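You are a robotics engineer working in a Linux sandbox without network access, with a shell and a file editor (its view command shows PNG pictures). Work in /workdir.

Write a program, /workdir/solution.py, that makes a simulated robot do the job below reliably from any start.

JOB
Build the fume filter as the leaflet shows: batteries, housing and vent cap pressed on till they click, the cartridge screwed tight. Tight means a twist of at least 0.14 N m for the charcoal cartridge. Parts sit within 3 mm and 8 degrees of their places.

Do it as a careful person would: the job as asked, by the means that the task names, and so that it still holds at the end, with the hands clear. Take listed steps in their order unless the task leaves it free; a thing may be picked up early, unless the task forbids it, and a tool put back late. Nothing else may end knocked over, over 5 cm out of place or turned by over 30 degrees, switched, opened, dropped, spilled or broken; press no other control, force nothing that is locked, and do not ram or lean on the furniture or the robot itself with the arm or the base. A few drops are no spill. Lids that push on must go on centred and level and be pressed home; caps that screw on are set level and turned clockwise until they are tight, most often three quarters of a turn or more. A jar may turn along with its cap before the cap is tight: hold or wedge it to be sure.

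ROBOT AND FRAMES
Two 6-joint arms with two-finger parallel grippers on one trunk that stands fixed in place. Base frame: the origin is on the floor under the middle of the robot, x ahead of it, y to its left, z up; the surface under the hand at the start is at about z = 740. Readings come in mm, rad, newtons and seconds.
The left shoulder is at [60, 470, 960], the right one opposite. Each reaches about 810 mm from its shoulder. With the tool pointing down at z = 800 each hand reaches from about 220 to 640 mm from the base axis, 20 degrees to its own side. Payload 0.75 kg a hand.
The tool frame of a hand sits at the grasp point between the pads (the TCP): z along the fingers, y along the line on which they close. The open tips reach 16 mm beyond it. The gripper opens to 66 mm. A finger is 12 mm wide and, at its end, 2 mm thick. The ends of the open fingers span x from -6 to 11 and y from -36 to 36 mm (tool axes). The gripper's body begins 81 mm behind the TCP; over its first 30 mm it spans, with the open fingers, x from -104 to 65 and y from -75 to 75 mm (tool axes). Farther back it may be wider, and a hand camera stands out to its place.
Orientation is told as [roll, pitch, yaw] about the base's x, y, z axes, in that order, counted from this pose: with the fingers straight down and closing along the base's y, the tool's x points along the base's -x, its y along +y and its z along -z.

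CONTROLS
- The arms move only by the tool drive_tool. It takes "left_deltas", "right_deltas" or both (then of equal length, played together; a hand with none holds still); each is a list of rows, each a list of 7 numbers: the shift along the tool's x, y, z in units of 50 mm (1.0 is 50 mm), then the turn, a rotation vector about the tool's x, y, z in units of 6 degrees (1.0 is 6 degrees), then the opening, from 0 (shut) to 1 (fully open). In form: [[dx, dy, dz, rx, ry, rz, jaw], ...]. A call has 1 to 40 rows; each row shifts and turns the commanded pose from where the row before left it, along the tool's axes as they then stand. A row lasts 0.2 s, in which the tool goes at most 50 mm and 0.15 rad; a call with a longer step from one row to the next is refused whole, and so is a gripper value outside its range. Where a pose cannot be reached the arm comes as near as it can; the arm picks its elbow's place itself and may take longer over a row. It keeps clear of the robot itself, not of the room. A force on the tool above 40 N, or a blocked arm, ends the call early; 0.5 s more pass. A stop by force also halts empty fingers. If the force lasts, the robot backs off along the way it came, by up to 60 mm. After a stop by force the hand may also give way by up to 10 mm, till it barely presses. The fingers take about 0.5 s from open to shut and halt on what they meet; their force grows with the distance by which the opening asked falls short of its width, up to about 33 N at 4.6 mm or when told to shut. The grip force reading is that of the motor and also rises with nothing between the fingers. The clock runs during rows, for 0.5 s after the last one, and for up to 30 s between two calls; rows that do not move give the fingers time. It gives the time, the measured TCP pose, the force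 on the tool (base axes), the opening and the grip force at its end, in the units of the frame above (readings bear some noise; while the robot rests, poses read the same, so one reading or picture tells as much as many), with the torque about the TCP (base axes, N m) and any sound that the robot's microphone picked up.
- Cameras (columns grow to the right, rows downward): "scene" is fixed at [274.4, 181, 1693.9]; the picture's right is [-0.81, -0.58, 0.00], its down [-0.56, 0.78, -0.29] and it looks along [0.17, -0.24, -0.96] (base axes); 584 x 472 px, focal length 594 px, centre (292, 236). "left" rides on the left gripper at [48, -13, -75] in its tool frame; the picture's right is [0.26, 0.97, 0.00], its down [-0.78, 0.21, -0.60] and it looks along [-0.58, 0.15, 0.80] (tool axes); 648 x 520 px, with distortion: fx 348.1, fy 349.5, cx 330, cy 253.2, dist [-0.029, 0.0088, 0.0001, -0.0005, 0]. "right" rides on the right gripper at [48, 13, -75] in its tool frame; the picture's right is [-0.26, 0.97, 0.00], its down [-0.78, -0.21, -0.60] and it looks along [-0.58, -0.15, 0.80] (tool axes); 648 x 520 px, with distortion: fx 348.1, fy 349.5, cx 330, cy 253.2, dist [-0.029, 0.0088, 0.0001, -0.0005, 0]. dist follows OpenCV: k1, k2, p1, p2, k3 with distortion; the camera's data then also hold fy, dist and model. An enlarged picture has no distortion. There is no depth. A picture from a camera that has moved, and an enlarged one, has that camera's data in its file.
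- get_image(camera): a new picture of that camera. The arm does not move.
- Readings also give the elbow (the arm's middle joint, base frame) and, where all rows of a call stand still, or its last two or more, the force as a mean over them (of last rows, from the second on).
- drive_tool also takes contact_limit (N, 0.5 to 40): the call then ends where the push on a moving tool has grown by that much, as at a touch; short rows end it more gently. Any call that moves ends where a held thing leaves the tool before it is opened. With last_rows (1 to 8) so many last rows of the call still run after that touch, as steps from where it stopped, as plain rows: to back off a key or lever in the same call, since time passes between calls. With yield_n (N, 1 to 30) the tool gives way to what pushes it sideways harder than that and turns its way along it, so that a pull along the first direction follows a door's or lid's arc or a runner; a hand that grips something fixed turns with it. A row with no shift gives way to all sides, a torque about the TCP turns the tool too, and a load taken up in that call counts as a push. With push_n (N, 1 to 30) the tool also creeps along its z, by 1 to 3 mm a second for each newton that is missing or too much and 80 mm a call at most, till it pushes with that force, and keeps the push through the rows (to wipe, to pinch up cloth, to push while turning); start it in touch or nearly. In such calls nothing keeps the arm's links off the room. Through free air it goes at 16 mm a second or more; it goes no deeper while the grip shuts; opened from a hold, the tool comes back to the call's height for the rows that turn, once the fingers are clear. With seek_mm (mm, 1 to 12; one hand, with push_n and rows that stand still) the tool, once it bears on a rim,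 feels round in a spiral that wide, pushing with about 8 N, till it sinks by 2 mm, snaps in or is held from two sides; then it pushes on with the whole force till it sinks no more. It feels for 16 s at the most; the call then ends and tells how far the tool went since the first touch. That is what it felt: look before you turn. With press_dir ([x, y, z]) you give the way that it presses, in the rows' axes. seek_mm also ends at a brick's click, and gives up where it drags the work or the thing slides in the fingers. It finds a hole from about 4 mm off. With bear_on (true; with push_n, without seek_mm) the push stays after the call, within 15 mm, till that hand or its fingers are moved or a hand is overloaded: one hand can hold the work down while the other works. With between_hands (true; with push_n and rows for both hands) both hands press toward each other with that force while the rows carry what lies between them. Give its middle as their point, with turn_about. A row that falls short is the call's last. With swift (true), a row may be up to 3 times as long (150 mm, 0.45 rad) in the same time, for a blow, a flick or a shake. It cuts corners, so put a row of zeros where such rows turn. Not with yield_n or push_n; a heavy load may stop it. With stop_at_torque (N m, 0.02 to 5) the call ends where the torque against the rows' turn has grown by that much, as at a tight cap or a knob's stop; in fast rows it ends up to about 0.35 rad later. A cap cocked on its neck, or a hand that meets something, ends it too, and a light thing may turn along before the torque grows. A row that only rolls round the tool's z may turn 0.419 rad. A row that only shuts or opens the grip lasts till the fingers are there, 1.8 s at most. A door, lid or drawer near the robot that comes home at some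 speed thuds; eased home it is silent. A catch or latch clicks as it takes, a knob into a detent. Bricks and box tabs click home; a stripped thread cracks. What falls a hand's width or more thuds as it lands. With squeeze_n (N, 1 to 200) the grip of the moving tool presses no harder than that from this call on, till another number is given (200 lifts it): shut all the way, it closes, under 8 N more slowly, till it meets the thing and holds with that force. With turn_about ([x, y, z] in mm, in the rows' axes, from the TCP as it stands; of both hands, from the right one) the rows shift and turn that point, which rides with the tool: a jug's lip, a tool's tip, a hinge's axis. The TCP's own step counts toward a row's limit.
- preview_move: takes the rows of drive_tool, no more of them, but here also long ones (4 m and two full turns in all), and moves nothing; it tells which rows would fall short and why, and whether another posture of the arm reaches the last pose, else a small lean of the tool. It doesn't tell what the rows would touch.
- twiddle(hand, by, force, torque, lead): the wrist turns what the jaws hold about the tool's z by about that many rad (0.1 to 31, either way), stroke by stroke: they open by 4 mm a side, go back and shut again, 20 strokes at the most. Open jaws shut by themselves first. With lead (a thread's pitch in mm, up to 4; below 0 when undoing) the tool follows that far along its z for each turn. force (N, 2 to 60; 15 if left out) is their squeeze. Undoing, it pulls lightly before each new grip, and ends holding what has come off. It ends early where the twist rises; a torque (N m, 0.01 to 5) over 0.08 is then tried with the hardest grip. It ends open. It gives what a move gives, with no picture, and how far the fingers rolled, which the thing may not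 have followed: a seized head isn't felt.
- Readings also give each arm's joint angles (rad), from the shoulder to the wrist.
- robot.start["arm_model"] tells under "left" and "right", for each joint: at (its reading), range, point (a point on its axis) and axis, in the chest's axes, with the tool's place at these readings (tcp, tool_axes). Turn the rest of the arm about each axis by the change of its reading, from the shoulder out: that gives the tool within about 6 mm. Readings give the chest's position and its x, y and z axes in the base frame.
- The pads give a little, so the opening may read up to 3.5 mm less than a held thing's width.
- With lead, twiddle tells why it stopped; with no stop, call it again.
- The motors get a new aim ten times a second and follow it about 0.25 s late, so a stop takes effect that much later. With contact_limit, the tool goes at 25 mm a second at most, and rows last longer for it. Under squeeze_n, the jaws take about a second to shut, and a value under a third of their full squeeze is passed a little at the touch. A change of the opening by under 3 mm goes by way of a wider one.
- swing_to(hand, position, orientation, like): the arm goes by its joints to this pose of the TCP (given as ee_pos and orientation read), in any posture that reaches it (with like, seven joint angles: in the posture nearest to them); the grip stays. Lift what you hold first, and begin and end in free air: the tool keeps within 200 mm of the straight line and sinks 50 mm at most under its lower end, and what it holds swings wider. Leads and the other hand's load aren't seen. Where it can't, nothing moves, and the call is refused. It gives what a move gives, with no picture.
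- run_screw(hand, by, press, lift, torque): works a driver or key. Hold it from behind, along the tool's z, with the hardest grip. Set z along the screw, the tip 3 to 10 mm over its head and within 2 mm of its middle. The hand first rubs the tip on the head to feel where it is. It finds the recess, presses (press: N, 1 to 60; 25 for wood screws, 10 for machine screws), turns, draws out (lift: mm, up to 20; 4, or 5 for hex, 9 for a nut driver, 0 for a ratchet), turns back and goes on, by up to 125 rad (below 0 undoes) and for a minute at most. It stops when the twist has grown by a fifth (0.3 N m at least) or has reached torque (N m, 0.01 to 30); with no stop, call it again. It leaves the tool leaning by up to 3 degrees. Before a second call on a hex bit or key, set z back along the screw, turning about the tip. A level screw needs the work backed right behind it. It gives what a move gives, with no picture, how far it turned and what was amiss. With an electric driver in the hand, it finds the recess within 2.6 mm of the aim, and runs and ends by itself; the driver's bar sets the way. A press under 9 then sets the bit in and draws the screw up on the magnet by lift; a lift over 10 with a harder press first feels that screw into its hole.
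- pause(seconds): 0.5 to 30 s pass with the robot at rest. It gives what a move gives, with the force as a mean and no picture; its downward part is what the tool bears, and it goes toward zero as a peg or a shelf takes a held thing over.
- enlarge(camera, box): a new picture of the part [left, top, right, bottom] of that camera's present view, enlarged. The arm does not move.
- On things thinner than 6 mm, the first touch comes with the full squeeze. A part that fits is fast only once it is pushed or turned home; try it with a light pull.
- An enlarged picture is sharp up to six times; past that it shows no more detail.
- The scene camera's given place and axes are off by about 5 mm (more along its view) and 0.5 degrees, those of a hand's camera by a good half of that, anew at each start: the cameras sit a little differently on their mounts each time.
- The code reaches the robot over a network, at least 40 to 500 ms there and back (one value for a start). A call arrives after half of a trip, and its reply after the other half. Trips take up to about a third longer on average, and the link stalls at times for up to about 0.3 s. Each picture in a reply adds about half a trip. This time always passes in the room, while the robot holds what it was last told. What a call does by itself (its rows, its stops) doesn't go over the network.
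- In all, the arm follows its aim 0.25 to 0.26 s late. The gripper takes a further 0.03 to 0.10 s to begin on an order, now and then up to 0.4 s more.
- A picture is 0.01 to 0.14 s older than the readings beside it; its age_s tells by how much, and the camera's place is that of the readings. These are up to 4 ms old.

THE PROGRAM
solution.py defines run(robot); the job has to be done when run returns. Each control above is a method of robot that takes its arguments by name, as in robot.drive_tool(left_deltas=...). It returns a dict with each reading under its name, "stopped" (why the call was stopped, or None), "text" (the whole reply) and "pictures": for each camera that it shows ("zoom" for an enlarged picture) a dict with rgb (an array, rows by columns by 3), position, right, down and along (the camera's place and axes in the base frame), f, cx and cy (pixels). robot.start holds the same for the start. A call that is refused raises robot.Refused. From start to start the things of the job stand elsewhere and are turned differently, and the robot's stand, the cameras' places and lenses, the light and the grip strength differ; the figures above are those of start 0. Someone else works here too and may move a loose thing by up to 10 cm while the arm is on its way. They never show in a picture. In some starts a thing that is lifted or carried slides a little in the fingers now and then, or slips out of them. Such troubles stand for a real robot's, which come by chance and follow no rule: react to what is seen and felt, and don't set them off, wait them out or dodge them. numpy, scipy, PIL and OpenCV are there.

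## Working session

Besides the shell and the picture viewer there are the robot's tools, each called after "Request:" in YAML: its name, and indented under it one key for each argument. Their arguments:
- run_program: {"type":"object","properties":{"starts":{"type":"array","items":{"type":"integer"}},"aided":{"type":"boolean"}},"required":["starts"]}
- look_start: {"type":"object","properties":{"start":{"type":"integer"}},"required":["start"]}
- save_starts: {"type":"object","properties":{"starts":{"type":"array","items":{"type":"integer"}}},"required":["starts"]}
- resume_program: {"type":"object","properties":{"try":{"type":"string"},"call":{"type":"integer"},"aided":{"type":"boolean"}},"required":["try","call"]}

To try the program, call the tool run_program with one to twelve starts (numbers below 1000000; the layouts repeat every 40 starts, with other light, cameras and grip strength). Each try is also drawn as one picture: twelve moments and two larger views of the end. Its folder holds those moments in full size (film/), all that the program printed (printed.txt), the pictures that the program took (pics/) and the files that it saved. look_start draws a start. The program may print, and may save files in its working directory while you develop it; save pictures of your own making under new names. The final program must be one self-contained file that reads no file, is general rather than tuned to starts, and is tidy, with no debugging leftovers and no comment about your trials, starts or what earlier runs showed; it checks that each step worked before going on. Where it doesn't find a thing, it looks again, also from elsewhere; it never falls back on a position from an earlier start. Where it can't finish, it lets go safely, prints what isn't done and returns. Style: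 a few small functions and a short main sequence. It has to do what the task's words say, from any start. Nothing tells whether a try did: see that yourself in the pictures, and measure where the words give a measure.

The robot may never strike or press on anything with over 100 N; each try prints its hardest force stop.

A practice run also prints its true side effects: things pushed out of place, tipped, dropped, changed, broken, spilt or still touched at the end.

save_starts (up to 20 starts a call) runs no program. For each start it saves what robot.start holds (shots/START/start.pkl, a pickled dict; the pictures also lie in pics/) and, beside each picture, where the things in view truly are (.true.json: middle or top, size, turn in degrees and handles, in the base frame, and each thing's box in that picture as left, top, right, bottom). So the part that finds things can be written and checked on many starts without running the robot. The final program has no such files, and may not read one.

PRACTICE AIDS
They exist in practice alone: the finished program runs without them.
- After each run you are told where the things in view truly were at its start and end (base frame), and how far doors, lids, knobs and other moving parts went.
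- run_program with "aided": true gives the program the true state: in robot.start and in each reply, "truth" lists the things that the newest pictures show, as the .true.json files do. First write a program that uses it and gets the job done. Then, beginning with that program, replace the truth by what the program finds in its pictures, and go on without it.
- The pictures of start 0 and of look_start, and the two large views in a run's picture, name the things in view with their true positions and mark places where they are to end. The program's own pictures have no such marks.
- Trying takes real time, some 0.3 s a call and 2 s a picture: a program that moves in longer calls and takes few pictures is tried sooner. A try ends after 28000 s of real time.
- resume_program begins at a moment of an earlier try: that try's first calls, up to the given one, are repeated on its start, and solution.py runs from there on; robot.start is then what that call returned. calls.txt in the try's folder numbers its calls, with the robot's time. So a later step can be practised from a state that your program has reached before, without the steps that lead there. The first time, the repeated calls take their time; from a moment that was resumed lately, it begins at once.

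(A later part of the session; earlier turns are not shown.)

View /workdir/tmp/a.png

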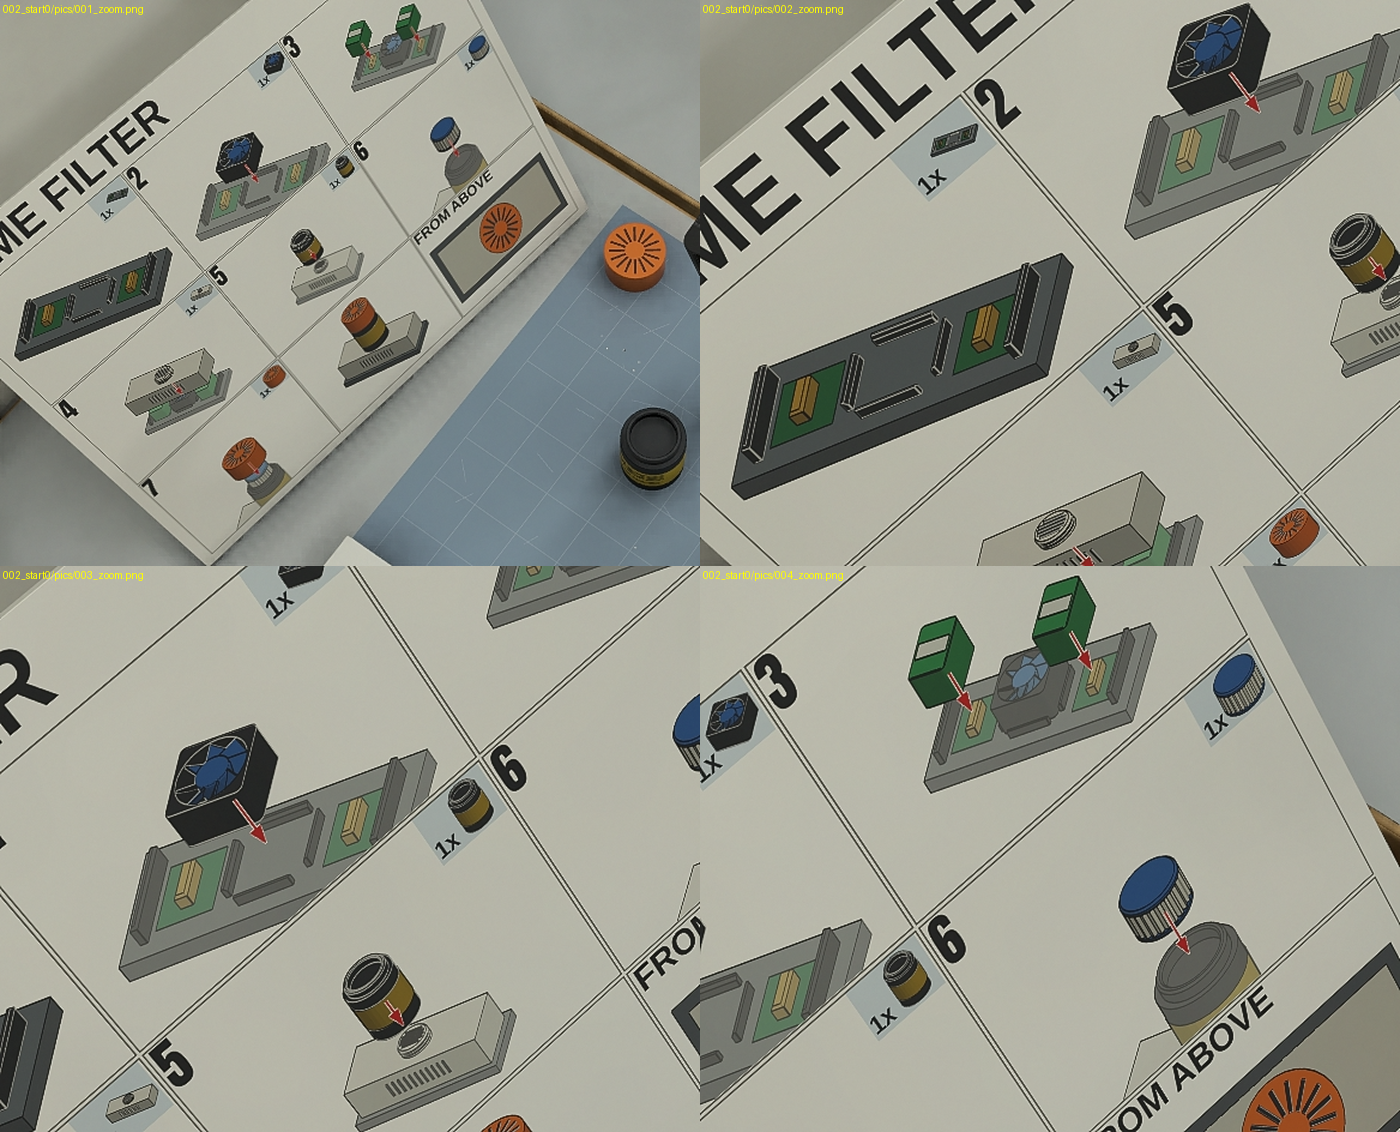

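View /workdir/tmp/b.png

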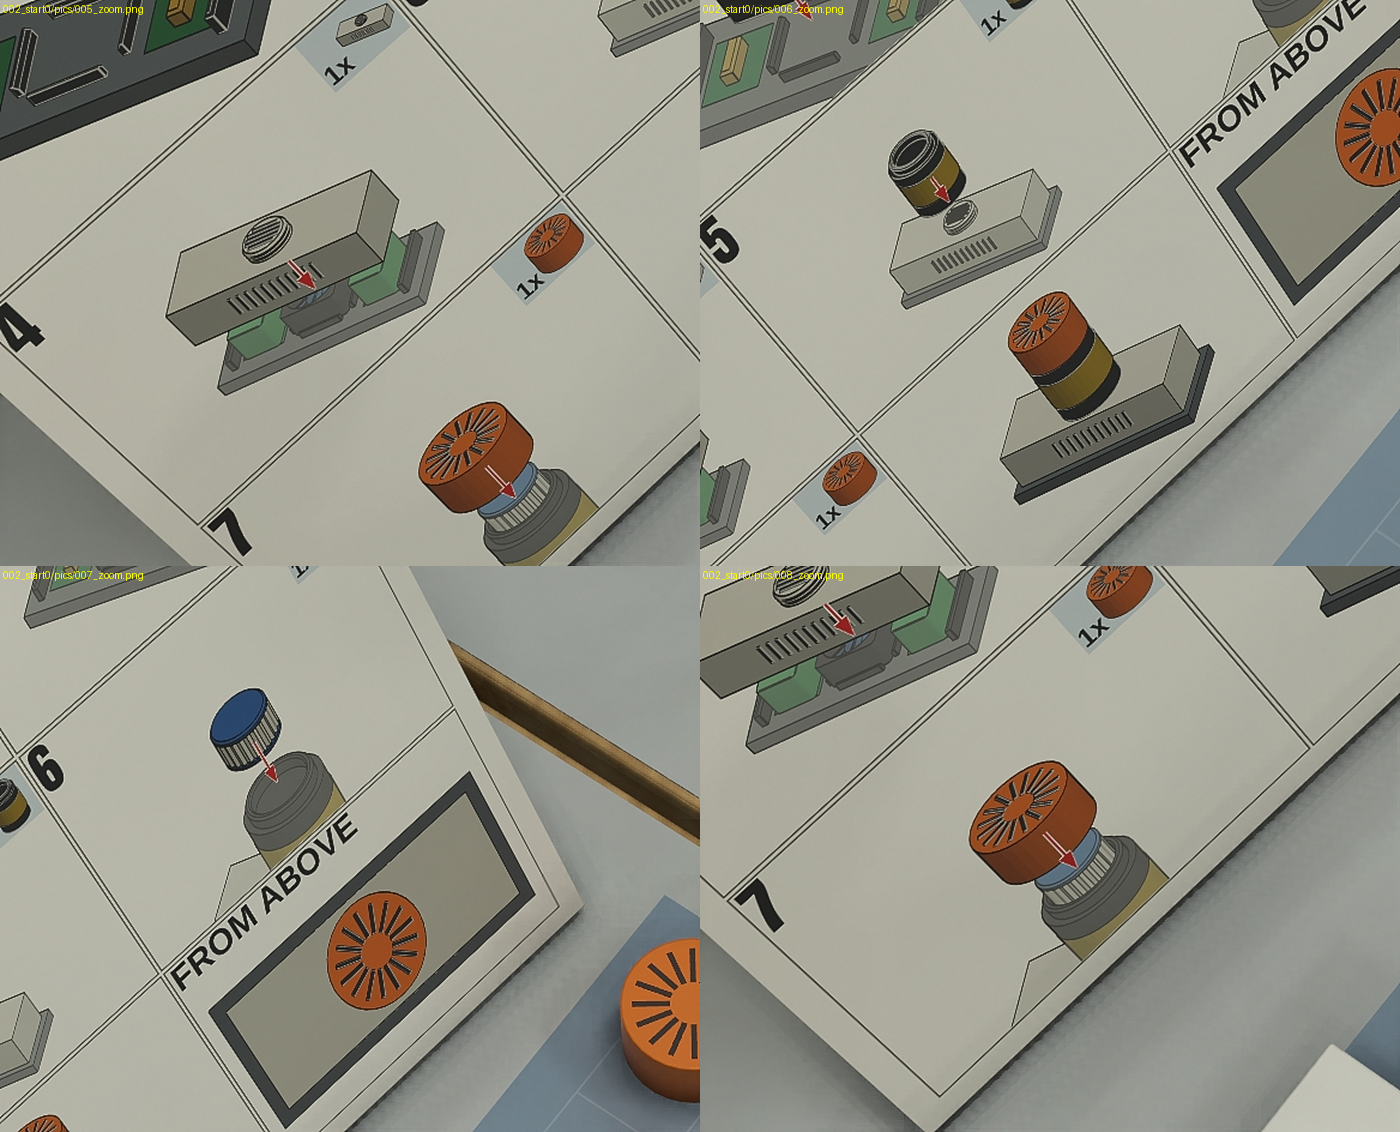

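View /workdir/tmp/c.png

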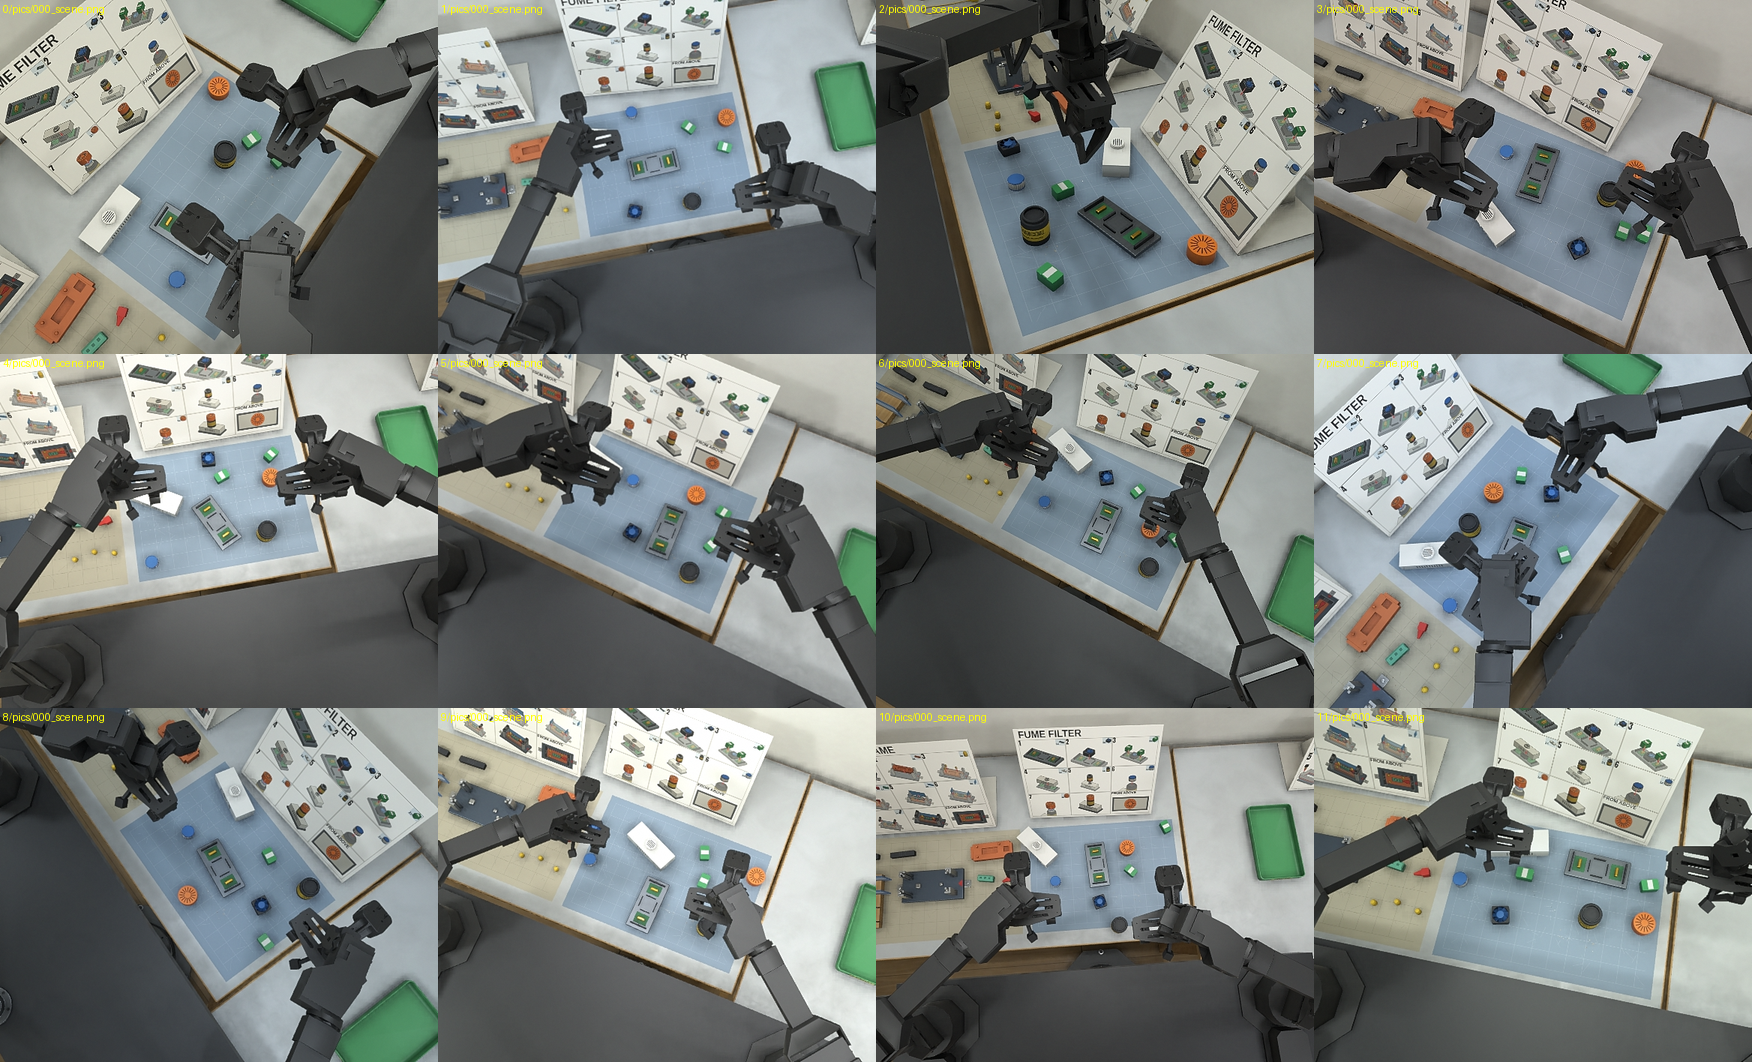

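```bash
cd /workdir; cat > lay.py <<'EOF'
import json,pickle,numpy as np,glob
for s in range(20):
    st=pickle.load(open(f'shots/{s}/start.pkl','rb'))
    T={}
    for c in ('scene','left','right'):
        for t in json.load(open(f'shots/{s}/pics/000_{c}.true.json'))['things']:
            T[(t['name'],tuple(t['centre']))]=t
    o=[]
    for (n,c),t in sorted(T.items()):
        if any(k in n for k in ('filter','battery','cartridge','vent')):
            o.append(f"{n.split()[-1][:4]}({c[0]:.0f},{c[1]:.0f},{t['foot_top_z'][0]:.0f};{t['yaw']:.0f})")
    print(s,' '.join(o))
    p=st['pictures']
    print('    scene',p['scene']['position'],p['scene']['along'],p['scene']['f'],p['scene']['rgb'].shape,'L',p['left']['f'],p['left']['rgb'].shape,'R',p['right']['f'], st['left_ee_pos'],st['right_ee_pos'],st['arm_model']['left']['point'][1],st['chest position'])
print(st['pictures']['left'].keys())
print(sorted({(t['name'],tuple(t['size'])) for s in range(20) for t in json.load(open(f'shots/{s}/pics/000_scene.true.json'))['things']}))
EOF
python3 lay.py
```

```text
0 pack(353,-168,740;166) pack(431,-168,740;161) cart(457,-100,740;-93) filt(381,178,740;-50) chas(424,88,740;-176) fan(285,28,740;108) hous(572,159,740;91) leaf(749,-52,740;-97) cap(567,-230,740;59)
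    scene [ 274.4  181.  1693.9] [ 0.1713 -0.2382 -0.956 ] 593.8 (472, 584, 3) L 348.1 (520, 648, 3) R 348.1 [263.2, 122.7, 1070.7] [331.7, -123.0, 994.2] [60.0, 470.0, 0.0] [-0.0, 0.1, 959.9]
1 pack(439,-107,740;-26) pack(518,-13,740;-46) cart(296,21,740;-72) filt(594,148,740;-43) chas(426,110,740;-87) fan(297,188,740;-111) hous(536,293,740;-103) leaf(751,72,740;-95) cap(526,-131,740;158)
    scene [ 271.8  135.2 1734.8] [ 0.1251 -0.022  -0.9919] 448.3 (472, 584, 3) L 348.1 (520, 648, 3) R 348.1 [427.7, 245.6, 973.6] [277.3, -85.1, 1075.4] [60.0, 470.0, 0.0] [0.1, 0.1, 960.1]
2 pack(318,-186,740;-155) pack(406,10,740;100) cart(325,-80,740;-126) filt(327,71,740;11) chas(470,-115,740;111) fan(342,196,740;-172) hous(555,84,740;-116) leaf(736,-49,740;-92) cap(577,-229,740;79)
    scene [ 196.7 -691.6 1378.3] [ 0.2879  0.716  -0.6359] 648.4 (472, 584, 3) L 348.1 (520, 648, 3) R 348.1 [347.9, 67.8, 1020.3] [379.3, -176.2, 997.4] [60.0, 470.0, 0.0] [0.0, -0.1, 960.1]
3 pack(436,-200,740;92) pack(451,-248,740;90) cart(502,-136,740;156) filt(506,141,740;1) chas(490,45,740;-174) fan(354,-121,740;140) hous(333,103,740;-117) cap(592,-173,740;-68)
    scene [ 135.  -115.4 1692.8] [ 0.336   0.1562 -0.9288] 536.1 (472, 584, 3) L 348.1 (520, 648, 3) R 348.1 [274.8, 94.0, 1076.0] [399.1, -208.2, 1002.5] [60.0, 470.0, 0.0] [0.1, 0.1, 960.0]
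4 pack(508,8,740;20) pack(549,-145,740;35) cart(323,-84,740;163) filt(294,237,740;32) chas(377,46,740;-154) fan(567,38,740;86) hous(472,201,740;-121) cap(479,-130,740;14)
    scene [ 122.6   83.5 1719.4] [ 0.2316 -0.0391 -0.972 ] 479.4 (472, 584, 3) L 348.1 (520, 648, 3) R 348.1 [362.2, 210.1, 1058.3] [327.7, -134.6, 1024.1] [60.0, 470.0, 0.0] [-0.2, -0.3, 960.0]
5 pack(418,-103,740;68) pack(518,-98,740;-9) cart(320,-78,740;-65) filt(501,174,740;-68) chas(405,26,740;-177) fan(360,108,740;-7) hous(506,289,740;76) cap(535,-8,740;-1)
    scene [ 133.3  -72.8 1677.2] [ 0.27    0.1248 -0.9547] 469.9 (472, 584, 3) L 348.1 (520, 648, 3) R 348.1 [315.7, 161.1, 1067.8] [317.1, -158.1, 1063.0] [60.0, 470.0, 0.0] [0.1, -0.1, 960.1]
6 pack(450,-179,740;152) pack(531,-21,740;67) cart(339,-145,740;31) filt(374,204,740;-128) chas(389,25,740;3) fan(525,80,740;37) hous(549,215,740;-111) leaf(757,46,740;-83) cap(443,-103,740;-98)
    scene [ 162.2  -73.7 1706. ] [ 0.2084  0.1112 -0.9717] 455.9 (472, 584, 3) L 348.1 (520, 648, 3) R 348.1 [368.5, 197.9, 1016.0] [394.5, -136.2, 956.3] [60.0, 470.0, 0.0] [0.1, -0.1, 959.8]
7 pack(319,-96,740;-125) pack(537,-207,740;29) cart(551,-13,740;31) filt(463,168,740;-141) chas(430,-38,740;106) fan(442,-212,740;40) hous(583,104,740;41) cap(564,-123,740;21)
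    scene [ 218.5  175.5 1733.6] [ 0.1961 -0.2661 -0.9438] 548.1 (472, 584, 3) L 348.1 (520, 648, 3) R 348.1 [338.4, 104.0, 990.3] [372.0, -190.4, 982.6] [60.0, 470.0, 0.0] [-0.1, 0.1, 959.9]
8 pack(388,-248,740;-179) pack(535,-72,740;170) cart(559,-203,740;79) filt(397,111,740;-49) chas(411,-21,740;-97) fan(437,-166,740;81) hous(565,125,740;78) leaf(733,-29,740;-87) cap(296,-33,740;-15)
    scene [ 264.3 -206.1 1678.9] [ 0.119   0.1644 -0.9792] 479.6 (472, 584, 3) L 348.1 (520, 648, 3) R 348.1 [337.9, 107.6, 1042.9] [416.0, -305.3, 988.4] [60.0, 470.0, 0.0] [0.1, 0.1, 960.1]
9 pack(461,-114,740;88) pack(539,-87,740;111) cart(341,-166,740;64) filt(399,208,740;-4) chas(341,7,740;-2) fan(492,234,740;-162) hous(499,62,740;65) leaf(751,71,740;-91) cap(528,-245,740;-54)
    scene [ 106.8  -99.5 2080.5] [ 0.2186  0.0892 -0.9717] 648.4 (472, 584, 3) L 348.1 (520, 648, 3) R 348.1 [374.2, 187.5, 990.9] [313.2, -165.2, 1068.3] [60.0, 470.0, 0.0] [-0.3, 0.2, 959.8]
10 pack(480,-107,740;134) pack(626,-240,740;-68) cart(302,-51,740;81) filt(462,146,740;-171) chas(511,4,740;-176) fan(384,5,740;-75) hous(583,200,740;42) cap(559,-101,740;-62)
    scene [ 233.9   42.  1778.8] [ 0.1995 -0.0158 -0.9798] 421.0 (472, 584, 3) L 348.1 (520, 648, 3) R 348.1 [313.0, 166.1, 1062.9] [264.6, -119.2, 1080.8] [60.0, 470.0, 0.0] [0.1, -0.1, 960.0]
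11 pack(425,111,740;179) pack(456,-183,740;15) cart(351,-56,740;-53) filt(382,259,740;69) chas(475,-57,740;87) fan(317,146,740;102) hous(499,139,740;-78) leaf(691,22,740;-101) cap(361,-180,740;116)
    scene [ 122.6   30.7 1684.8] [ 0.284   0.0546 -0.9573] 554.4 (472, 584, 3) L 348.1 (520, 648, 3) R 348.1 [385.6, 161.0, 955.9] [369.7, -196.5, 1021.1] [60.0, 470.0, 0.0] [0.2, 0.0, 960.0]
12 pack(356,-127,740;-15) pack(534,14,740;9) cart(370,95,740;71) filt(295,66,740;-106) chas(495,-88,740;-163) fan(441,157,740;101) hous(575,155,740;85) leaf(748,17,740;-87) cap(303,-201,740;-83)
    scene [ 114.5  102.5 1694.7] [ 0.2884 -0.0876 -0.9535] 474.5 (472, 584, 3) L 348.1 (520, 648, 3) R 348.1 [370.6, 194.1, 1020.9] [337.3, -106.7, 978.6] [60.0, 470.0, 0.0] [-0.0, 0.0, 960.1]
13 pack(453,-65,740;-62) pack(556,-146,740;-134) cart(443,-139,740;168) filt(297,144,740;-94) chas(330,-1,740;129) fan(458,105,740;88) hous(565,-17,740;97) cap(299,-158,740;63)
    scene [ 238.2   18.8 1736.1] [ 0.1189 -0.0224 -0.9927] 451.3 (472, 584, 3) L 348.1 (520, 648, 3) R 348.1 [331.0, 126.1, 1053.8] [305.5, -179.7, 1069.5] [60.0, 470.0, 0.0] [0.2, -0.0, 960.0]
14 pack(286,-201,740;60) pack(412,-78,740;23) cart(516,-161,740;-149) filt(370,118,740;-10) chas(382,24,740;-177) fan(541,-62,740;-71) hous(477,174,740;73) cap(370,-154,740;121)
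    scene [ 230.  -40. 1760.] [ 0.1577 -0.0436 -0.9865] 509.9 (472, 584, 3) L 348.1 (520, 648, 3) R 348.1 [341.3, 94.0, 1044.2] [323.9, -141.9, 1011.9] [60.0, 470.0, 0.0] [-0.1, -0.1, 960.0]
15 pack(294,18,740;-110) pack(350,-66,740;118) cart(526,-139,740;-71) filt(360,119,740;96) chas(488,9,740;-11) fan(378,201,740;72) hous(504,230,740;40) cap(509,107,740;-114)
    scene [ 147.4  -73.8 1679.2] [ 0.2762  0.0855 -0.9573] 495.0 (472, 584, 3) L 348.1 (520, 648, 3) R 348.1 [326.3, 137.2, 1045.9] [304.5, -180.1, 1075.9] [60.0, 470.0, 0.0] [-0.1, 0.1, 960.0]
16 pack(285,-6,740;-57) pack(385,117,740;-145) cart(269,-80,740;149) filt(455,128,740;-47) chas(519,30,740;162) fan(281,134,740;-135) hous(532,213,740;-85) cap(428,-68,740;0)
    scene [ 146.1   -7.1 1741. ] [ 0.2221  0.0693 -0.9726] 433.3 (472, 584, 3) L 348.1 (520, 648, 3) R 348.1 [323.0, 145.2, 1028.9] [335.3, -113.3, 981.3] [60.0, 470.0, 0.0] [-0.0, -0.0, 960.1]
17 pack(294,-32,740;75) pack(310,-134,740;-118) cart(406,96,740;8) filt(521,199,740;98) chas(446,-118,740;9) fan(322,156,740;-75) hous(512,50,740;91) leaf(730,25,740;-92) cap(409,-235,740;-149)
    scene [  62.4   40.2 2073.7] [ 0.2312 -0.0267 -0.9725] 648.4 (472, 584, 3) L 348.1 (520, 648, 3) R 348.1 [371.2, 192.2, 1014.5] [322.6, -143.7, 1004.6] [60.0, 470.0, 0.0] [-0.2, 0.2, 960.2]
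18 pack(461,-137,740;5) pack(513,-57,740;14) cart(328,156,740;-54) filt(485,224,740;64) chas(484,69,740;133) fan(320,1,740;-68) hous(352,310,740;171) leaf(738,131,740;-83) cap(446,-71,740;-82)
    scene [ 233.4  267.9 1684.3] [ 0.1853 -0.2186 -0.9581] 561.2 (472, 584, 3) L 348.1 (520, 648, 3) R 348.1 [434.9, 344.7, 1019.3] [337.0, -109.6, 1040.5] [60.0, 470.0, 0.0] [-0.1, -0.0, 960.0]
19 pack(412,223,740;-37) pack(557,-140,740;-111) cart(481,307,740;-18) filt(318,90,740;173) chas(435,-7,740;-78) fan(289,238,740;-22) hous(468,150,740;-177) cap(309,22,740;-29)
    scene [ 220.6  385.5 1687. ] [ 0.1939 -0.3862 -0.9018] 576.3 (472, 584, 3) L 348.1 (520, 648, 3) R 348.1 [262.5, 123.1, 1068.9] [277.5, -82.9, 1043.2] [60.0, 470.0, 0.0] [0.0, -0.0, 960.0]
dict_keys(['position', 'right', 'down', 'along', 'f', 'cx', 'cy', 'fy', 'dist', 'model', 'age_s', 'rgb'])
[('battery pack', (26.0, 40.0, 22.0)), ('charcoal cartridge', (50.0, 49.0, 57.0)), ('dust filter', (34.0, 34.0, 20.0)), ('filter chassis', (152.0, 68.0, 21.0)), ('filter fan', (40.0, 40.0, 20.0)), ('filter housing', (140.0, 56.0, 40.0)), ('filter leaflet', (420.0, 193.0, 265.0)), ('locating cone', (14.0, 14.0, 17.0)), ('parting bed', (139.0, 57.0, 23.0)), ('pouring gate', (38.0, 18.0, 19.0)), ('printed tram', (52.0, 20.0, 22.0)), ('scrap tray', (260.0, 150.0, 26.0)), ('vent cap', (50.0, 49.0, 25.0))]
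```

View /workdir/runs/002_start0/film.png

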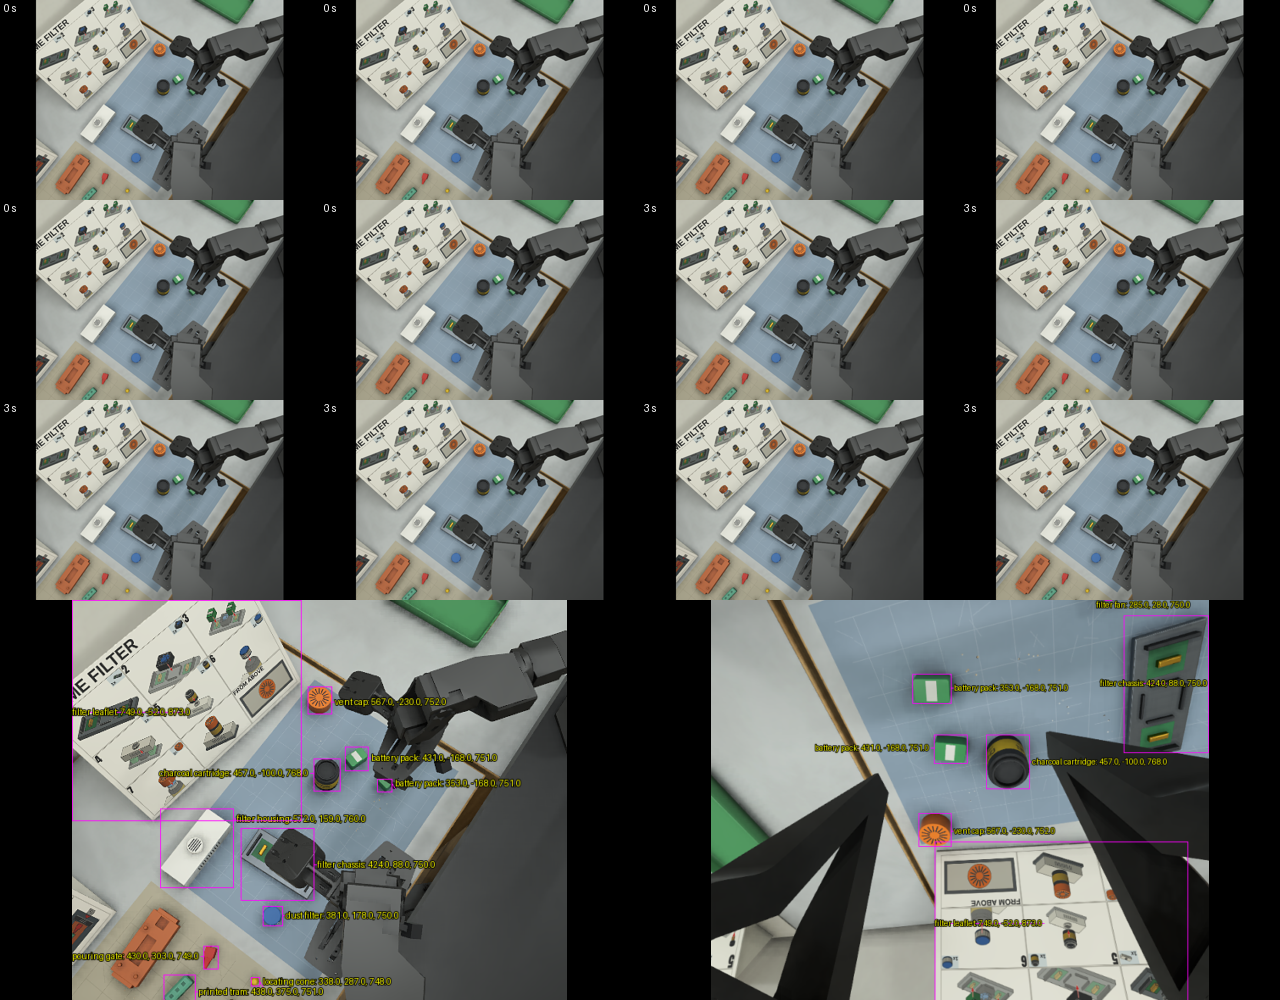

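```bash
cd /workdir; cat > solution.py <<'EOF'
import numpy as np, pickle, time, os
from scipy.spatial.transform import Rotation as Ro
R0=np.diag([-1.,1,-1])
def rot(o): return Ro.from_euler('xyz',o).as_matrix()@R0
def pose(r,h): return np.array(r[h+'_ee_pos'],float), rot(r[h+'_orientation'])
def rows(p0,Ra,p1,Rb,jaw,step=25,ang=.12,n=None):
    w=Ro.from_matrix(Ra.T@Rb).as_rotvec()
    n=n or max(1,int(np.ceil(max(np.linalg.norm(p1-p0)/step,np.linalg.norm(w)/ang))))
    out=[];R=Ra
    for i in range(n):
        out.append(list(R.T@(p1-p0)/n/50)+list(np.degrees(w/n)/6)+[jaw])
        R=R@Ro.from_rotvec(w/n).as_matrix()
    return [[float(v) for v in r] for r in out]
LOG=[]
def run(robot):
    print(os.getcwd(),os.listdir('.'),os.cpu_count())
    cmd={h:pose(robot.start,h) for h in ('left','right')}
    def go(h,p,o,jaw=1,show=False,**k):
        p=np.array(p,float);R=rot(np.radians(o))
        t=time.time()
        r=robot.drive_tool(**{h+'_deltas':rows(*cmd[h],p,R,jaw)},**k)
        cmd[h]=(p,R)
        q,Q=pose(r,h)
        print(h,p,o,'err',np.round(q-p,1),np.round(np.degrees(Ro.from_matrix(Q@R.T).as_rotvec()),2),'F',r[h+'_contact_force'],r[h+'_wrist_torque'],'t',r['clock'],list(r['pictures']),round(time.time()-t,2))
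        if show: print(r['text'])
        LOG.append(r)
        return r
    def pic(c):
        t=time.time();r=robot.get_image(camera=c);LOG.append(r);print('pic',c,round(time.time()-t,2));return r
    go('right',[250,-400,1000],[0,0,0],show=True)
    go('left',[250,400,1000],[0,0,0])
    r=pic('scene');print(r['text'],r.keys())
    go('left',[424,88,900],[0,0,0]);pic('left')
    go('left',[424,88,820],[0,0,0]);pic('left')
    go('left',[424,88,790],[0,0,0]);pic('left')
    for i in range(8): go('left',[424+i*.5,88,790],[0,0,0])
    for i in range(8): go('left',[427.5,88+i*.5,790],[0,0,0])
    for i in range(8): go('left',[427.5,91.5,790+i*.5],[0,0,0])
    for i in range(8): go('left',[427.5,91.5,793.5-i*.5],[0,0,0])
    r=robot.pause(seconds=3);print(r['text'])
    go('left',[424,88,800],[0,0,-45]);pic('left')
    go('left',[424,88,800],[0,0,-90]);pic('left')
    go('left',[424,88,800],[0,0,-135]);pic('left')
    go('left',[424,88,800],[0,0,-45]);
    go('left',[424,88,800],[0,0,45]);pic('left')
    go('left',[424,88,800],[0,0,90]);pic('left')
    print(robot.preview_move(left_deltas=[[0,2,0,0,0,0,1],[0,2,0,0,0,0,1],[-3,0,0,0,0,0,1]])['text'])
    pickle.dump(LOG,open('log.pkl','wb'))
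EOF
```

```text
(no output)
```

Request:
run_program:
  starts: [0]
  aided: true

```text
start 0: the program ran to its end; ended at 68 s after 54 calls; force stops 0; side effects: none; picture: runs/003_start0/film.png
truly, at the start (base frame, mm): filter chassis middle [424.0, 88.0, 750.0], turned -176.0 degrees; filter fan middle [285.0, 28.0, 750.0], turned 108.0 degrees; dust filter middle [381.0, 178.0, 750.0], turned -50.0 degrees; battery pack middle [353.0, -168.0, 751.0], turned 166.0 degrees; battery pack middle [431.0, -168.0, 751.0], turned 161.0 degrees; filter housing middle [572.0, 159.0, 760.0], turned 91.0 degrees; charcoal cartridge middle [457.0, -100.0, 768.0], turned -93.0 degrees; vent cap middle [567.0, -230.0, 752.0], turned 59.0 degrees; locating cone middle [338.0, 287.0, 748.0], turned 90.0 degrees; locating cone middle [350.0, 341.0, 748.0], turned 90.0 degrees; pouring gate middle [430.0, 303.0, 749.0], turned -70.0 degrees; locating cone middle [338.0, 395.0, 748.0], turned 90.0 degrees; filter leaflet middle [749.0, -52.0, 873.0], turned -97.0 degrees; printed tram middle [438.0, 375.0, 751.0], turned -98.0 degrees
truly, at the end (base frame, mm): filter chassis middle [424.0, 88.0, 750.0], turned -176.0 degrees; filter fan middle [285.0, 28.0, 750.0], turned 108.0 degrees; dust filter middle [381.0, 178.0, 750.0], turned -50.0 degrees; battery pack middle [353.0, -168.0, 751.0], turned 166.0 degrees; battery pack middle [431.0, -168.0, 751.0], turned 161.0 degrees; filter housing middle [572.0, 159.0, 760.0], turned 91.0 degrees; charcoal cartridge middle [457.0, -100.0, 768.0], turned -93.0 degrees; vent cap middle [567.0, -230.0, 752.0], turned 59.0 degrees; pouring gate middle [430.0, 303.0, 749.0], turned -70.0 degrees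; locating cone middle [338.0, 287.0, 748.0], turned 90.0 degrees; locating cone middle [350.0, 341.0, 748.0], turned 90.0 degrees; printed tram middle [438.0, 375.0, 751.0], turned -98.0 degrees; parting bed middle [533.0, 355.0, 751.0], turned -87.0 degrees; locating cone middle [338.0, 395.0, 748.0], turned 90.0 degrees; filter leaflet middle [749.0, -52.0, 873.0], turned -97.0 degrees; scrap tray middle [496.0, -605.0, 753.0], turned 0.0 degrees
. ] [0, 0, 0] err [-1.9 -1.6 -3.4] [-0.12  0.52  0.23] F [-0.6, -0.3, 0.4] [-0.08, -0.11, 0.04] t 42.1 [] 0.86
left [427.5  91.5 791.5] [0, 0, 0] err [-1.9 -1.6 -2.9] [-0.12  0.52  0.23] F [-0.4, -0.4, 0.4] [-0.04, -0.01, 0.0] t 43.1 [] 1.57
left [427.5  91.5 791. ] [0, 0, 0] err [-1.9 -1.5 -2.5] [-0.12  0.52  0.23] F [0.4, -0.7, 0.3] [0.01, 0.02, 0.02] t 44.1 [] 0.94
left [427.5  91.5 790.5] [0, 0, 0] err [-1.8 -1.4 -2. ] [-0.12  0.57  0.23] F [0.8, -1.4, -0.6] [0.11, 0.12, 0.03] t 45.0 [] 0.9
left [427.5  91.5 790. ] [0, 0, 0] err [-1.9 -1.4 -1.6] [-0.12  0.57  0.23] F [2.3, -0.7, 0.2] [0.1, 0.14, 0.03] t 46.0 [] 0.91
clock: 49.8
left_ee_pos: [425.6, 90.4, 788.1]
left_orientation: [0.0, 0.01, 0.004]
left_contact_force: [1.6, -1.7, 0.3]
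left_mean force: [1.59, -1.57, 0.65]
left_wrist_torque: [0.12, 0.16, 0.03]
left_gripper_width: 66.1
left_grasp_force: 0.0
left_joint angles: [0.801, 0.819, 0.0, 1.213, 0.009, 1.117, 0.799]
left_elbow: [242.0, 281.8, 1120.4]
right_ee_pos: [248.5, -399.7, 1000.2]
right_orientation: [0.012, 0.0, 0.0]
right_contact_force: [1.7, 1.1, -0.7]
right_mean force: [1.32, 0.67, -0.37]
right_wrist_torque: [-0.03, -0.02, -0.02]
right_gripper_width: 66.0
right_grasp_force: 0.1
right_joint angles: [0.346, -0.513, 0.0, 2.253, 0.012, 1.398, 0.342]
right_elbow: [-31.0, -500.2, 1249.9]
chest position: [-0.0, 0.1, 959.9]
chest axes: [[1.0, 0.0, 0.0], [0.0, 1.0, 0.0], [0.0, 0.0, 1.0]]
left [424.  88. 800.] [0, 0, -45] err [ -3.3   3.1 -11.8] [0.88 1.22 0.71] F [-1.6, 1.0, -2.0] [-0.03, 0.07, 0.06] t 52.0 [] 2.41
pic left 1.42
left [424.  88. 800.] [0, 0, -90] err [ -2.6   1.9 -10.9] [0.68 0.98 0.62] F [6.9, -6.8, -2.4] [0.12, 0.18, 0.05] t 54.6 [] 2.19
pic left 1.43
left [424.  88. 800.] [0, 0, -135] err [ -3.    1.6 -10.4] [0.61 1.09 0.12] F [0.0, 0.1, -1.2] [0.15, 0.03, 0.0] t 57.2 [] 1.8
pic left 1.82
left [424.  88. 800.] [0, 0, -45] err [-2.   1.2 -8.9] [ 0.65  0.89 -0.32] F [2.4, -2.4, -0.9] [0.08, 0.16, 0.05] t 61.1 [] 2.89
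left [424.  88. 800.] [0, 0, 45] err [-2.2  1.  -8.6] [ 0.61  0.93 -0.31] F [3.6, -2.1, -1.6] [0.07, 0.14, 0.02] t 64.7 [] 3.96
pic left 1.65
left [424.  88. 800.] [0, 0, 90] err [-1.9  0.5 -8.5] [ 0.41  0.8  -0.62] F [7.6, -7.5, -1.4] [0.12, 0.06, -0.04] t 67.3 [] 1.95
pic left 2.06
left hand would fall short: row 2, 3 (row 2: the arm would meet the robot's body; short by 6.0 mm and 0.0 rad; no clear posture reaches the last pose from here; it does with the tool turned by [-0.192, 0.192, 0.0] rad about the base axes)
```

```bash
cd /workdir; d=$(ls -d runs/* | tail -1); ls $d $d/pics; cat $d/printed.txt
```

```text
runs/003_start0:
calls.txt
film
film.png
log.pkl
pics
printed.txt
solution.py

runs/003_start0/pics:
000_left.json
000_left.png
000_right.json
000_right.png
000_scene.json
000_scene.png
004_scene.json
004_scene.png
006_left.json
006_left.png
009_left.json
009_left.png
011_left.json
011_left.png
052_left.json
052_left.png
054_left.json
054_left.png
057_left.json
057_left.png
061_left.json
061_left.png
064_left.json
064_left.png
/workdir/runs/003_start0 ['.link', 'solution.py', 'printed.txt', 'pics'] 2
right [ 250. -400. 1000.] [0, 0, 0] err [0.9 2.5 0.7] [0.4  0.   0.23] F [5.9, 2.8, 0.7] [0.03, -0.18, 0.03] t 3.1 [] 2.1
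clock: 3.1
left_ee_pos: [263.2, 122.6, 1070.9]
left_orientation: [0.01, 0.005, 0.0]
left_contact_force: [-1.1, 2.2, -1.1]
left_wrist_torque: [-0.11, -0.02, -0.03]
left_gripper_width: 66.1
left_grasp_force: 0.0
left_joint angles: [1.042, 0.157, 0.0, 1.333, 0.0, 1.662, 1.04]
left_elbow: [114.6, 378.2, 1246.4]
right_ee_pos: [250.9, -397.5, 1000.7]
right_orientation: [0.007, 0.0, 0.004]
right_contact_force: [5.9, 2.8, 0.7]
right_wrist_torque: [0.03, -0.18, 0.03]
right_gripper_width: 66.0
right_grasp_force: 0.1
right_joint angles: [0.356, -0.501, 0.0, 2.244, 0.007, 1.398, 0.351]
right_elbow: [-25.6, -501.7, 1253.0]
right joints allow a turn about the tool's z of: [2.618, -3.316]
chest position: [-0.0, 0.1, 959.9]
chest axes: [[1.0, 0.0, 0.0], [0.0, 1.0, 0.0], [0.0, 0.0, 1.0]]
left [ 250.  400. 1000.] [0, 0, 0] err [-1.1 -2.5 -0.7] [-0.52  0.52 -0.05] F [5.4, -2.4, 2.9] [0.09, 0.17, 0.0] t 6.5 [] 3.09
pic scene 1.64
taken dict_keys(['stopped', 'text', 'taken', 'truth', 'pictures'])
left [424.  88. 900.] [0, 0, 0] err [1.1 2.2 1.2] [-0.4   0.34  0.17] F [-8.8, 10.0, -1.4] [-0.13, -0.08, 0.01] t 10.7 [] 3.28
pic left 1.57
left [424.  88. 820.] [0, 0, 0] err [ 3.4 -1.6  7. ] [-0.8  -0.12  0.17] F [1.8, -2.4, 3.7] [0.07, 0.18, 0.0] t 12.7 [] 1.35
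pic left 1.69
left [424.  88. 790.] [0, 0, 0] err [ 2.8 -2.1  6. ] [-0.8  -0.12  0.17] F [2.6, -2.2, 2.3] [0.13, 0.14, 0.01] t 14.3 [] 1.0
pic left 1.31
left [424.  88. 790.] [0, 0, 0] err [ 2.4 -1.5  4.5] [-0.69 -0.12  0.17] F [2.1, -2.6, 3.4] [0.12, 0.12, 0.04] t 15.6 [] 1.09
left [424.5  88.  790. ] [0, 0, 0] err [ 1.7 -1.4  4.1] [-0.69 -0.    0.17] F [0.0, -0.2, 2.5] [0.1, 0.1, -0.03] t 16.6 [] 1.05
left [425.  88. 790.] [0, 0, 0] err [ 1.  -1.4  3.2] [-0.63  0.11  0.17] F [-3.6, 3.8, 1.7] [-0.06, 0.04, 0.0] t 17.6 [] 0.69
left [425.5  88.  790. ] [0, 0, 0] err [ 0.3 -1.3  2.8] [-0.52  0.11  0.17] F [-7.4, 7.7, 1.3] [-0.16, -0.11, 0.03] t 18.6 [] 0.72
left [426.  88. 790.] [0, 0, 0] err [-0.2 -1.4  2.8] [-0.52  0.11  0.17] F [-6.1, 6.5, 1.5] [-0.12, -0.06, 0.04] t 19.5 [] 1.26
left [426.5  88.  790. ] [0, 0, 0] err [-0.7 -1.4  1.8] [-0.4   0.17  0.23] F [-8.6, 8.9, 1.9] [-0.16, -0.15, 0.03] t 20.6 [] 0.84
left [427.  88. 790.] [0, 0, 0] err [-0.9 -1.5  1.9] [-0.4   0.17  0.23] F [-9.1, 8.6, 1.4] [-0.15, -0.12, 0.0] t 21.6 [] 0.68
left [427.5  88.  790. ] [0, 0, 0] err [-1.3 -1.7  1.9] [-0.52  0.17  0.23] F [-8.1, 7.9, 0.9] [-0.13, -0.12, 0.02] t 22.5 [] 0.85
left [427.5  88.  790. ] [0, 0, 0] err [-1.2 -1.8  2. ] [-0.52  0.17  0.23] F [-7.4, 7.1, 1.0] [-0.14, -0.09, -0.01] t 23.5 [] 1.0
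left [427.5  88.5 790. ] [0, 0, 0] err [-1.2 -2.3  1.9] [-0.52  0.17  0.23] F [-5.2, 3.7, 1.1] [-0.09, -0.09, 0.04] t 24.5 [] 0.88
left [427.5  89.  790. ] [0, 0, 0] err [-1.2 -2.8  1.8] [-0.52  0.17  0.23] F [0.5, -0.9, 2.5] [0.01, 0.07, 0.0] t 25.4 [] 1.3
left [427.5  89.5 790. ] [0, 0, 0] err [-1.2 -3.1  1.6] [-0.4   0.17  0.12] F [0.5, -1.2, 1.5] [-0.05, -0.01, 0.02] t 26.4 [] 0.97
left [427.5  90.  790. ] [0, 0, 0] err [-0.7 -3.   1.6] [-0.4   0.17  0.12] F [-0.4, -0.5, 0.7] [-0.05, 0.02, 0.04] t 27.4 [] 1.06
left [427.5  90.5 790. ] [0, 0, 0] err [-0.7 -3.3  1.4] [-0.4   0.17  0.12] F [1.6, -1.4, 1.4] [-0.01, 0.05, 0.03] t 28.3 [] 0.99
left [427.5  91.  790. ] [0, 0, 0] err [-0.7 -3.6  1.2] [-0.4   0.29  0.12] F [1.3, -1.9, 0.4] [0.07, 0.08, 0.03] t 29.3 [] 0.9
left [427.5  91.5 790. ] [0, 0, 0] err [-1.5 -3.  -0.3] [-0.29  0.4   0.12] F [4.3, -5.3, 2.2] [0.12, 0.17, 0.01] t 30.2 [] 0.84
left [427.5  91.5 790. ] [0, 0, 0] err [-1.6 -2.8 -0.6] [-0.23  0.4   0.12] F [3.7, -4.6, 0.8] [0.17, 0.17, 0.03] t 31.2 [] 1.43
left [427.5  91.5 790.5] [0, 0, 0] err [-1.6 -2.6 -1.2] [-0.23  0.4   0.12] F [0.1, -1.5, 0.6] [0.0, 0.06, 0.06] t 32.2 [] 0.76
left [427.5  91.5 791. ] [0, 0, 0] err [-2.  -2.3 -2.2] [-0.23  0.52  0.12] F [4.6, -5.2, 1.2] [0.06, 0.12, 0.03] t 33.1 [] 0.77
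left [427.5  91.5 791.5] [0, 0, 0] err [-2.1 -2.1 -2.9] [-0.12  0.52  0.12] F [3.8, -5.9, 1.5] [0.05, 0.12, 0.0] t 34.1 [] 0.66
left [427.5  91.5 792. ] [0, 0, 0] err [-2.1 -1.9 -3.5] [-0.12  0.52  0.12] F [0.2, -1.7, -0.3] [-0.03, 0.0, 0.02] t 35.2 [] 0.98
left [427.5  91.5 792.5] [0, 0, 0] err [-2.1 -1.8 -4. ] [-0.12  0.52  0.23] F [-1.4, 0.3, -0.7] [-0.06, -0.06, 0.0] t 36.1 [] 0.9
left [427.5  91.5 793. ] [0, 0, 0] err [-2.  -1.8 -4.5] [-0.12  0.52  0.23] F [0.7, -0.7, -0.8] [-0.14, -0.11, 0.03] t 37.1 [] 1.3
left [427.5  91.5 793.5] [0, 0, 0] err [-2.  -1.8 -5. ] [-0.12  0.52  0.23] F [0.8, -0.5, -0.4] [-0.15, -0.1, 0.04] t 38.1 [] 0.82
left [427.5  91.5 793.5] [0, 0, 0] err [-2.  -1.8 -5. ] [-0.12  0.52  0.23] F [0.4, 0.2, 0.2] [-0.11, -0.13, 0.04] t 39.1 [] 0.9
left [427.5  91.5 793. ] [0, 0, 0] err [-2.  -1.8 -4.5] [-0.12  0.52  0.23] F [-0.3, -0.2, -1.7] [-0.11, -0.11, 0.02] t 40.1 [] 0.93
left [427.5  91.5 792.5] [0, 0, 0] err [-2.  -1.7 -4. ] [-0.12  0.52  0.23] F [-0.4, 0.1, -0.7] [-0.11, -0.07, 0.01] t 41.1 [] 0.94
left [427.5  91.5 792. ] [0, 0, 0] err [-1.9 -1.6 -3.4] [-0.12  0.52  0.23] F [-0.6, -0.3, 0.4] [-0.08, -0.11, 0.04] t 42.1 [] 0.86
left [427.5  91.5 791.5] [0, 0, 0] err [-1.9 -1.6 -2.9] [-0.12  0.52  0.23] F [-0.4, -0.4, 0.4] [-0.04, -0.01, 0.0] t 43.1 [] 1.57
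left [427.5  91.5 791. ] [0, 0, 0] err [-1.9 -1.5 -2.5] [-0.12  0.52  0.23] F [0.4, -0.7, 0.3] [0.01, 0.02, 0.02] t 44.1 [] 0.94
left [427.5  91.5 790.5] [0, 0, 0] err [-1.8 -1.4 -2. ] [-0.12  0.57  0.23] F [0.8, -1.4, -0.6] [0.11, 0.12, 0.03] t 45.0 [] 0.9
left [427.5  91.5 790. ] [0, 0, 0] err [-1.9 -1.4 -1.6] [-0.12  0.57  0.23] F [2.3, -0.7, 0.2] [0.1, 0.14, 0.03] t 46.0 [] 0.91
clock: 49.8
left_ee_pos: [425.6, 90.4, 788.1]
left_orientation: [0.0, 0.01, 0.004]
left_contact_force: [1.6, -1.7, 0.3]
left_mean force: [1.59, -1.57, 0.65]
left_wrist_torque: [0.12, 0.16, 0.03]
left_gripper_width: 66.1
left_grasp_force: 0.0
left_joint angles: [0.801, 0.819, 0.0, 1.213, 0.009, 1.117, 0.799]
left_elbow: [242.0, 281.8, 1120.4]
right_ee_pos: [248.5, -399.7, 1000.2]
right_orientation: [0.012, 0.0, 0.0]
right_contact_force: [1.7, 1.1, -0.7]
right_mean force: [1.32, 0.67, -0.37]
right_wrist_torque: [-0.03, -0.02, -0.02]
right_gripper_width: 66.0
right_grasp_force: 0.1
right_joint angles: [0.346, -0.513, 0.0, 2.253, 0.012, 1.398, 0.342]
right_elbow: [-31.0, -500.2, 1249.9]
chest position: [-0.0, 0.1, 959.9]
chest axes: [[1.0, 0.0, 0.0], [0.0, 1.0, 0.0], [0.0, 0.0, 1.0]]
left [424.  88. 800.] [0, 0, -45] err [ -3.3   3.1 -11.8] [0.88 1.22 0.71] F [-1.6, 1.0, -2.0] [-0.03, 0.07, 0.06] t 52.0 [] 2.41
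pic left 1.42
left [424.  88. 800.] [0, 0, -90] err [ -2.6   1.9 -10.9] [0.68 0.98 0.62] F [6.9, -6.8, -2.4] [0.12, 0.18, 0.05] t 54.6 [] 2.19
pic left 1.43
left [424.  88. 800.] [0, 0, -135] err [ -3.    1.6 -10.4] [0.61 1.09 0.12] F [0.0, 0.1, -1.2] [0.15, 0.03, 0.0] t 57.2 [] 1.8
pic left 1.82
left [424.  88. 800.] [0, 0, -45] err [-2.   1.2 -8.9] [ 0.65  0.89 -0.32] F [2.4, -2.4, -0.9] [0.08, 0.16, 0.05] t 61.1 [] 2.89
left [424.  88. 800.] [0, 0, 45] err [-2.2  1.  -8.6] [ 0.61  0.93 -0.31] F [3.6, -2.1, -1.6] [0.07, 0.14, 0.02] t 64.7 [] 3.96
pic left 1.65
left [424.  88. 800.] [0, 0, 90] err [-1.9  0.5 -8.5] [ 0.41  0.8  -0.62] F [7.6, -7.5, -1.4] [0.12, 0.06, -0.04] t 67.3 [] 1.95
pic left 2.06
left hand would fall short: row 2, 3 (row 2: the arm would meet the robot's body; short by 6.0 mm and 0.0 rad; no clear posture reaches the last pose from here; it does with the tool turned by [-0.192, 0.192, 0.0] rad about the base axes)
```

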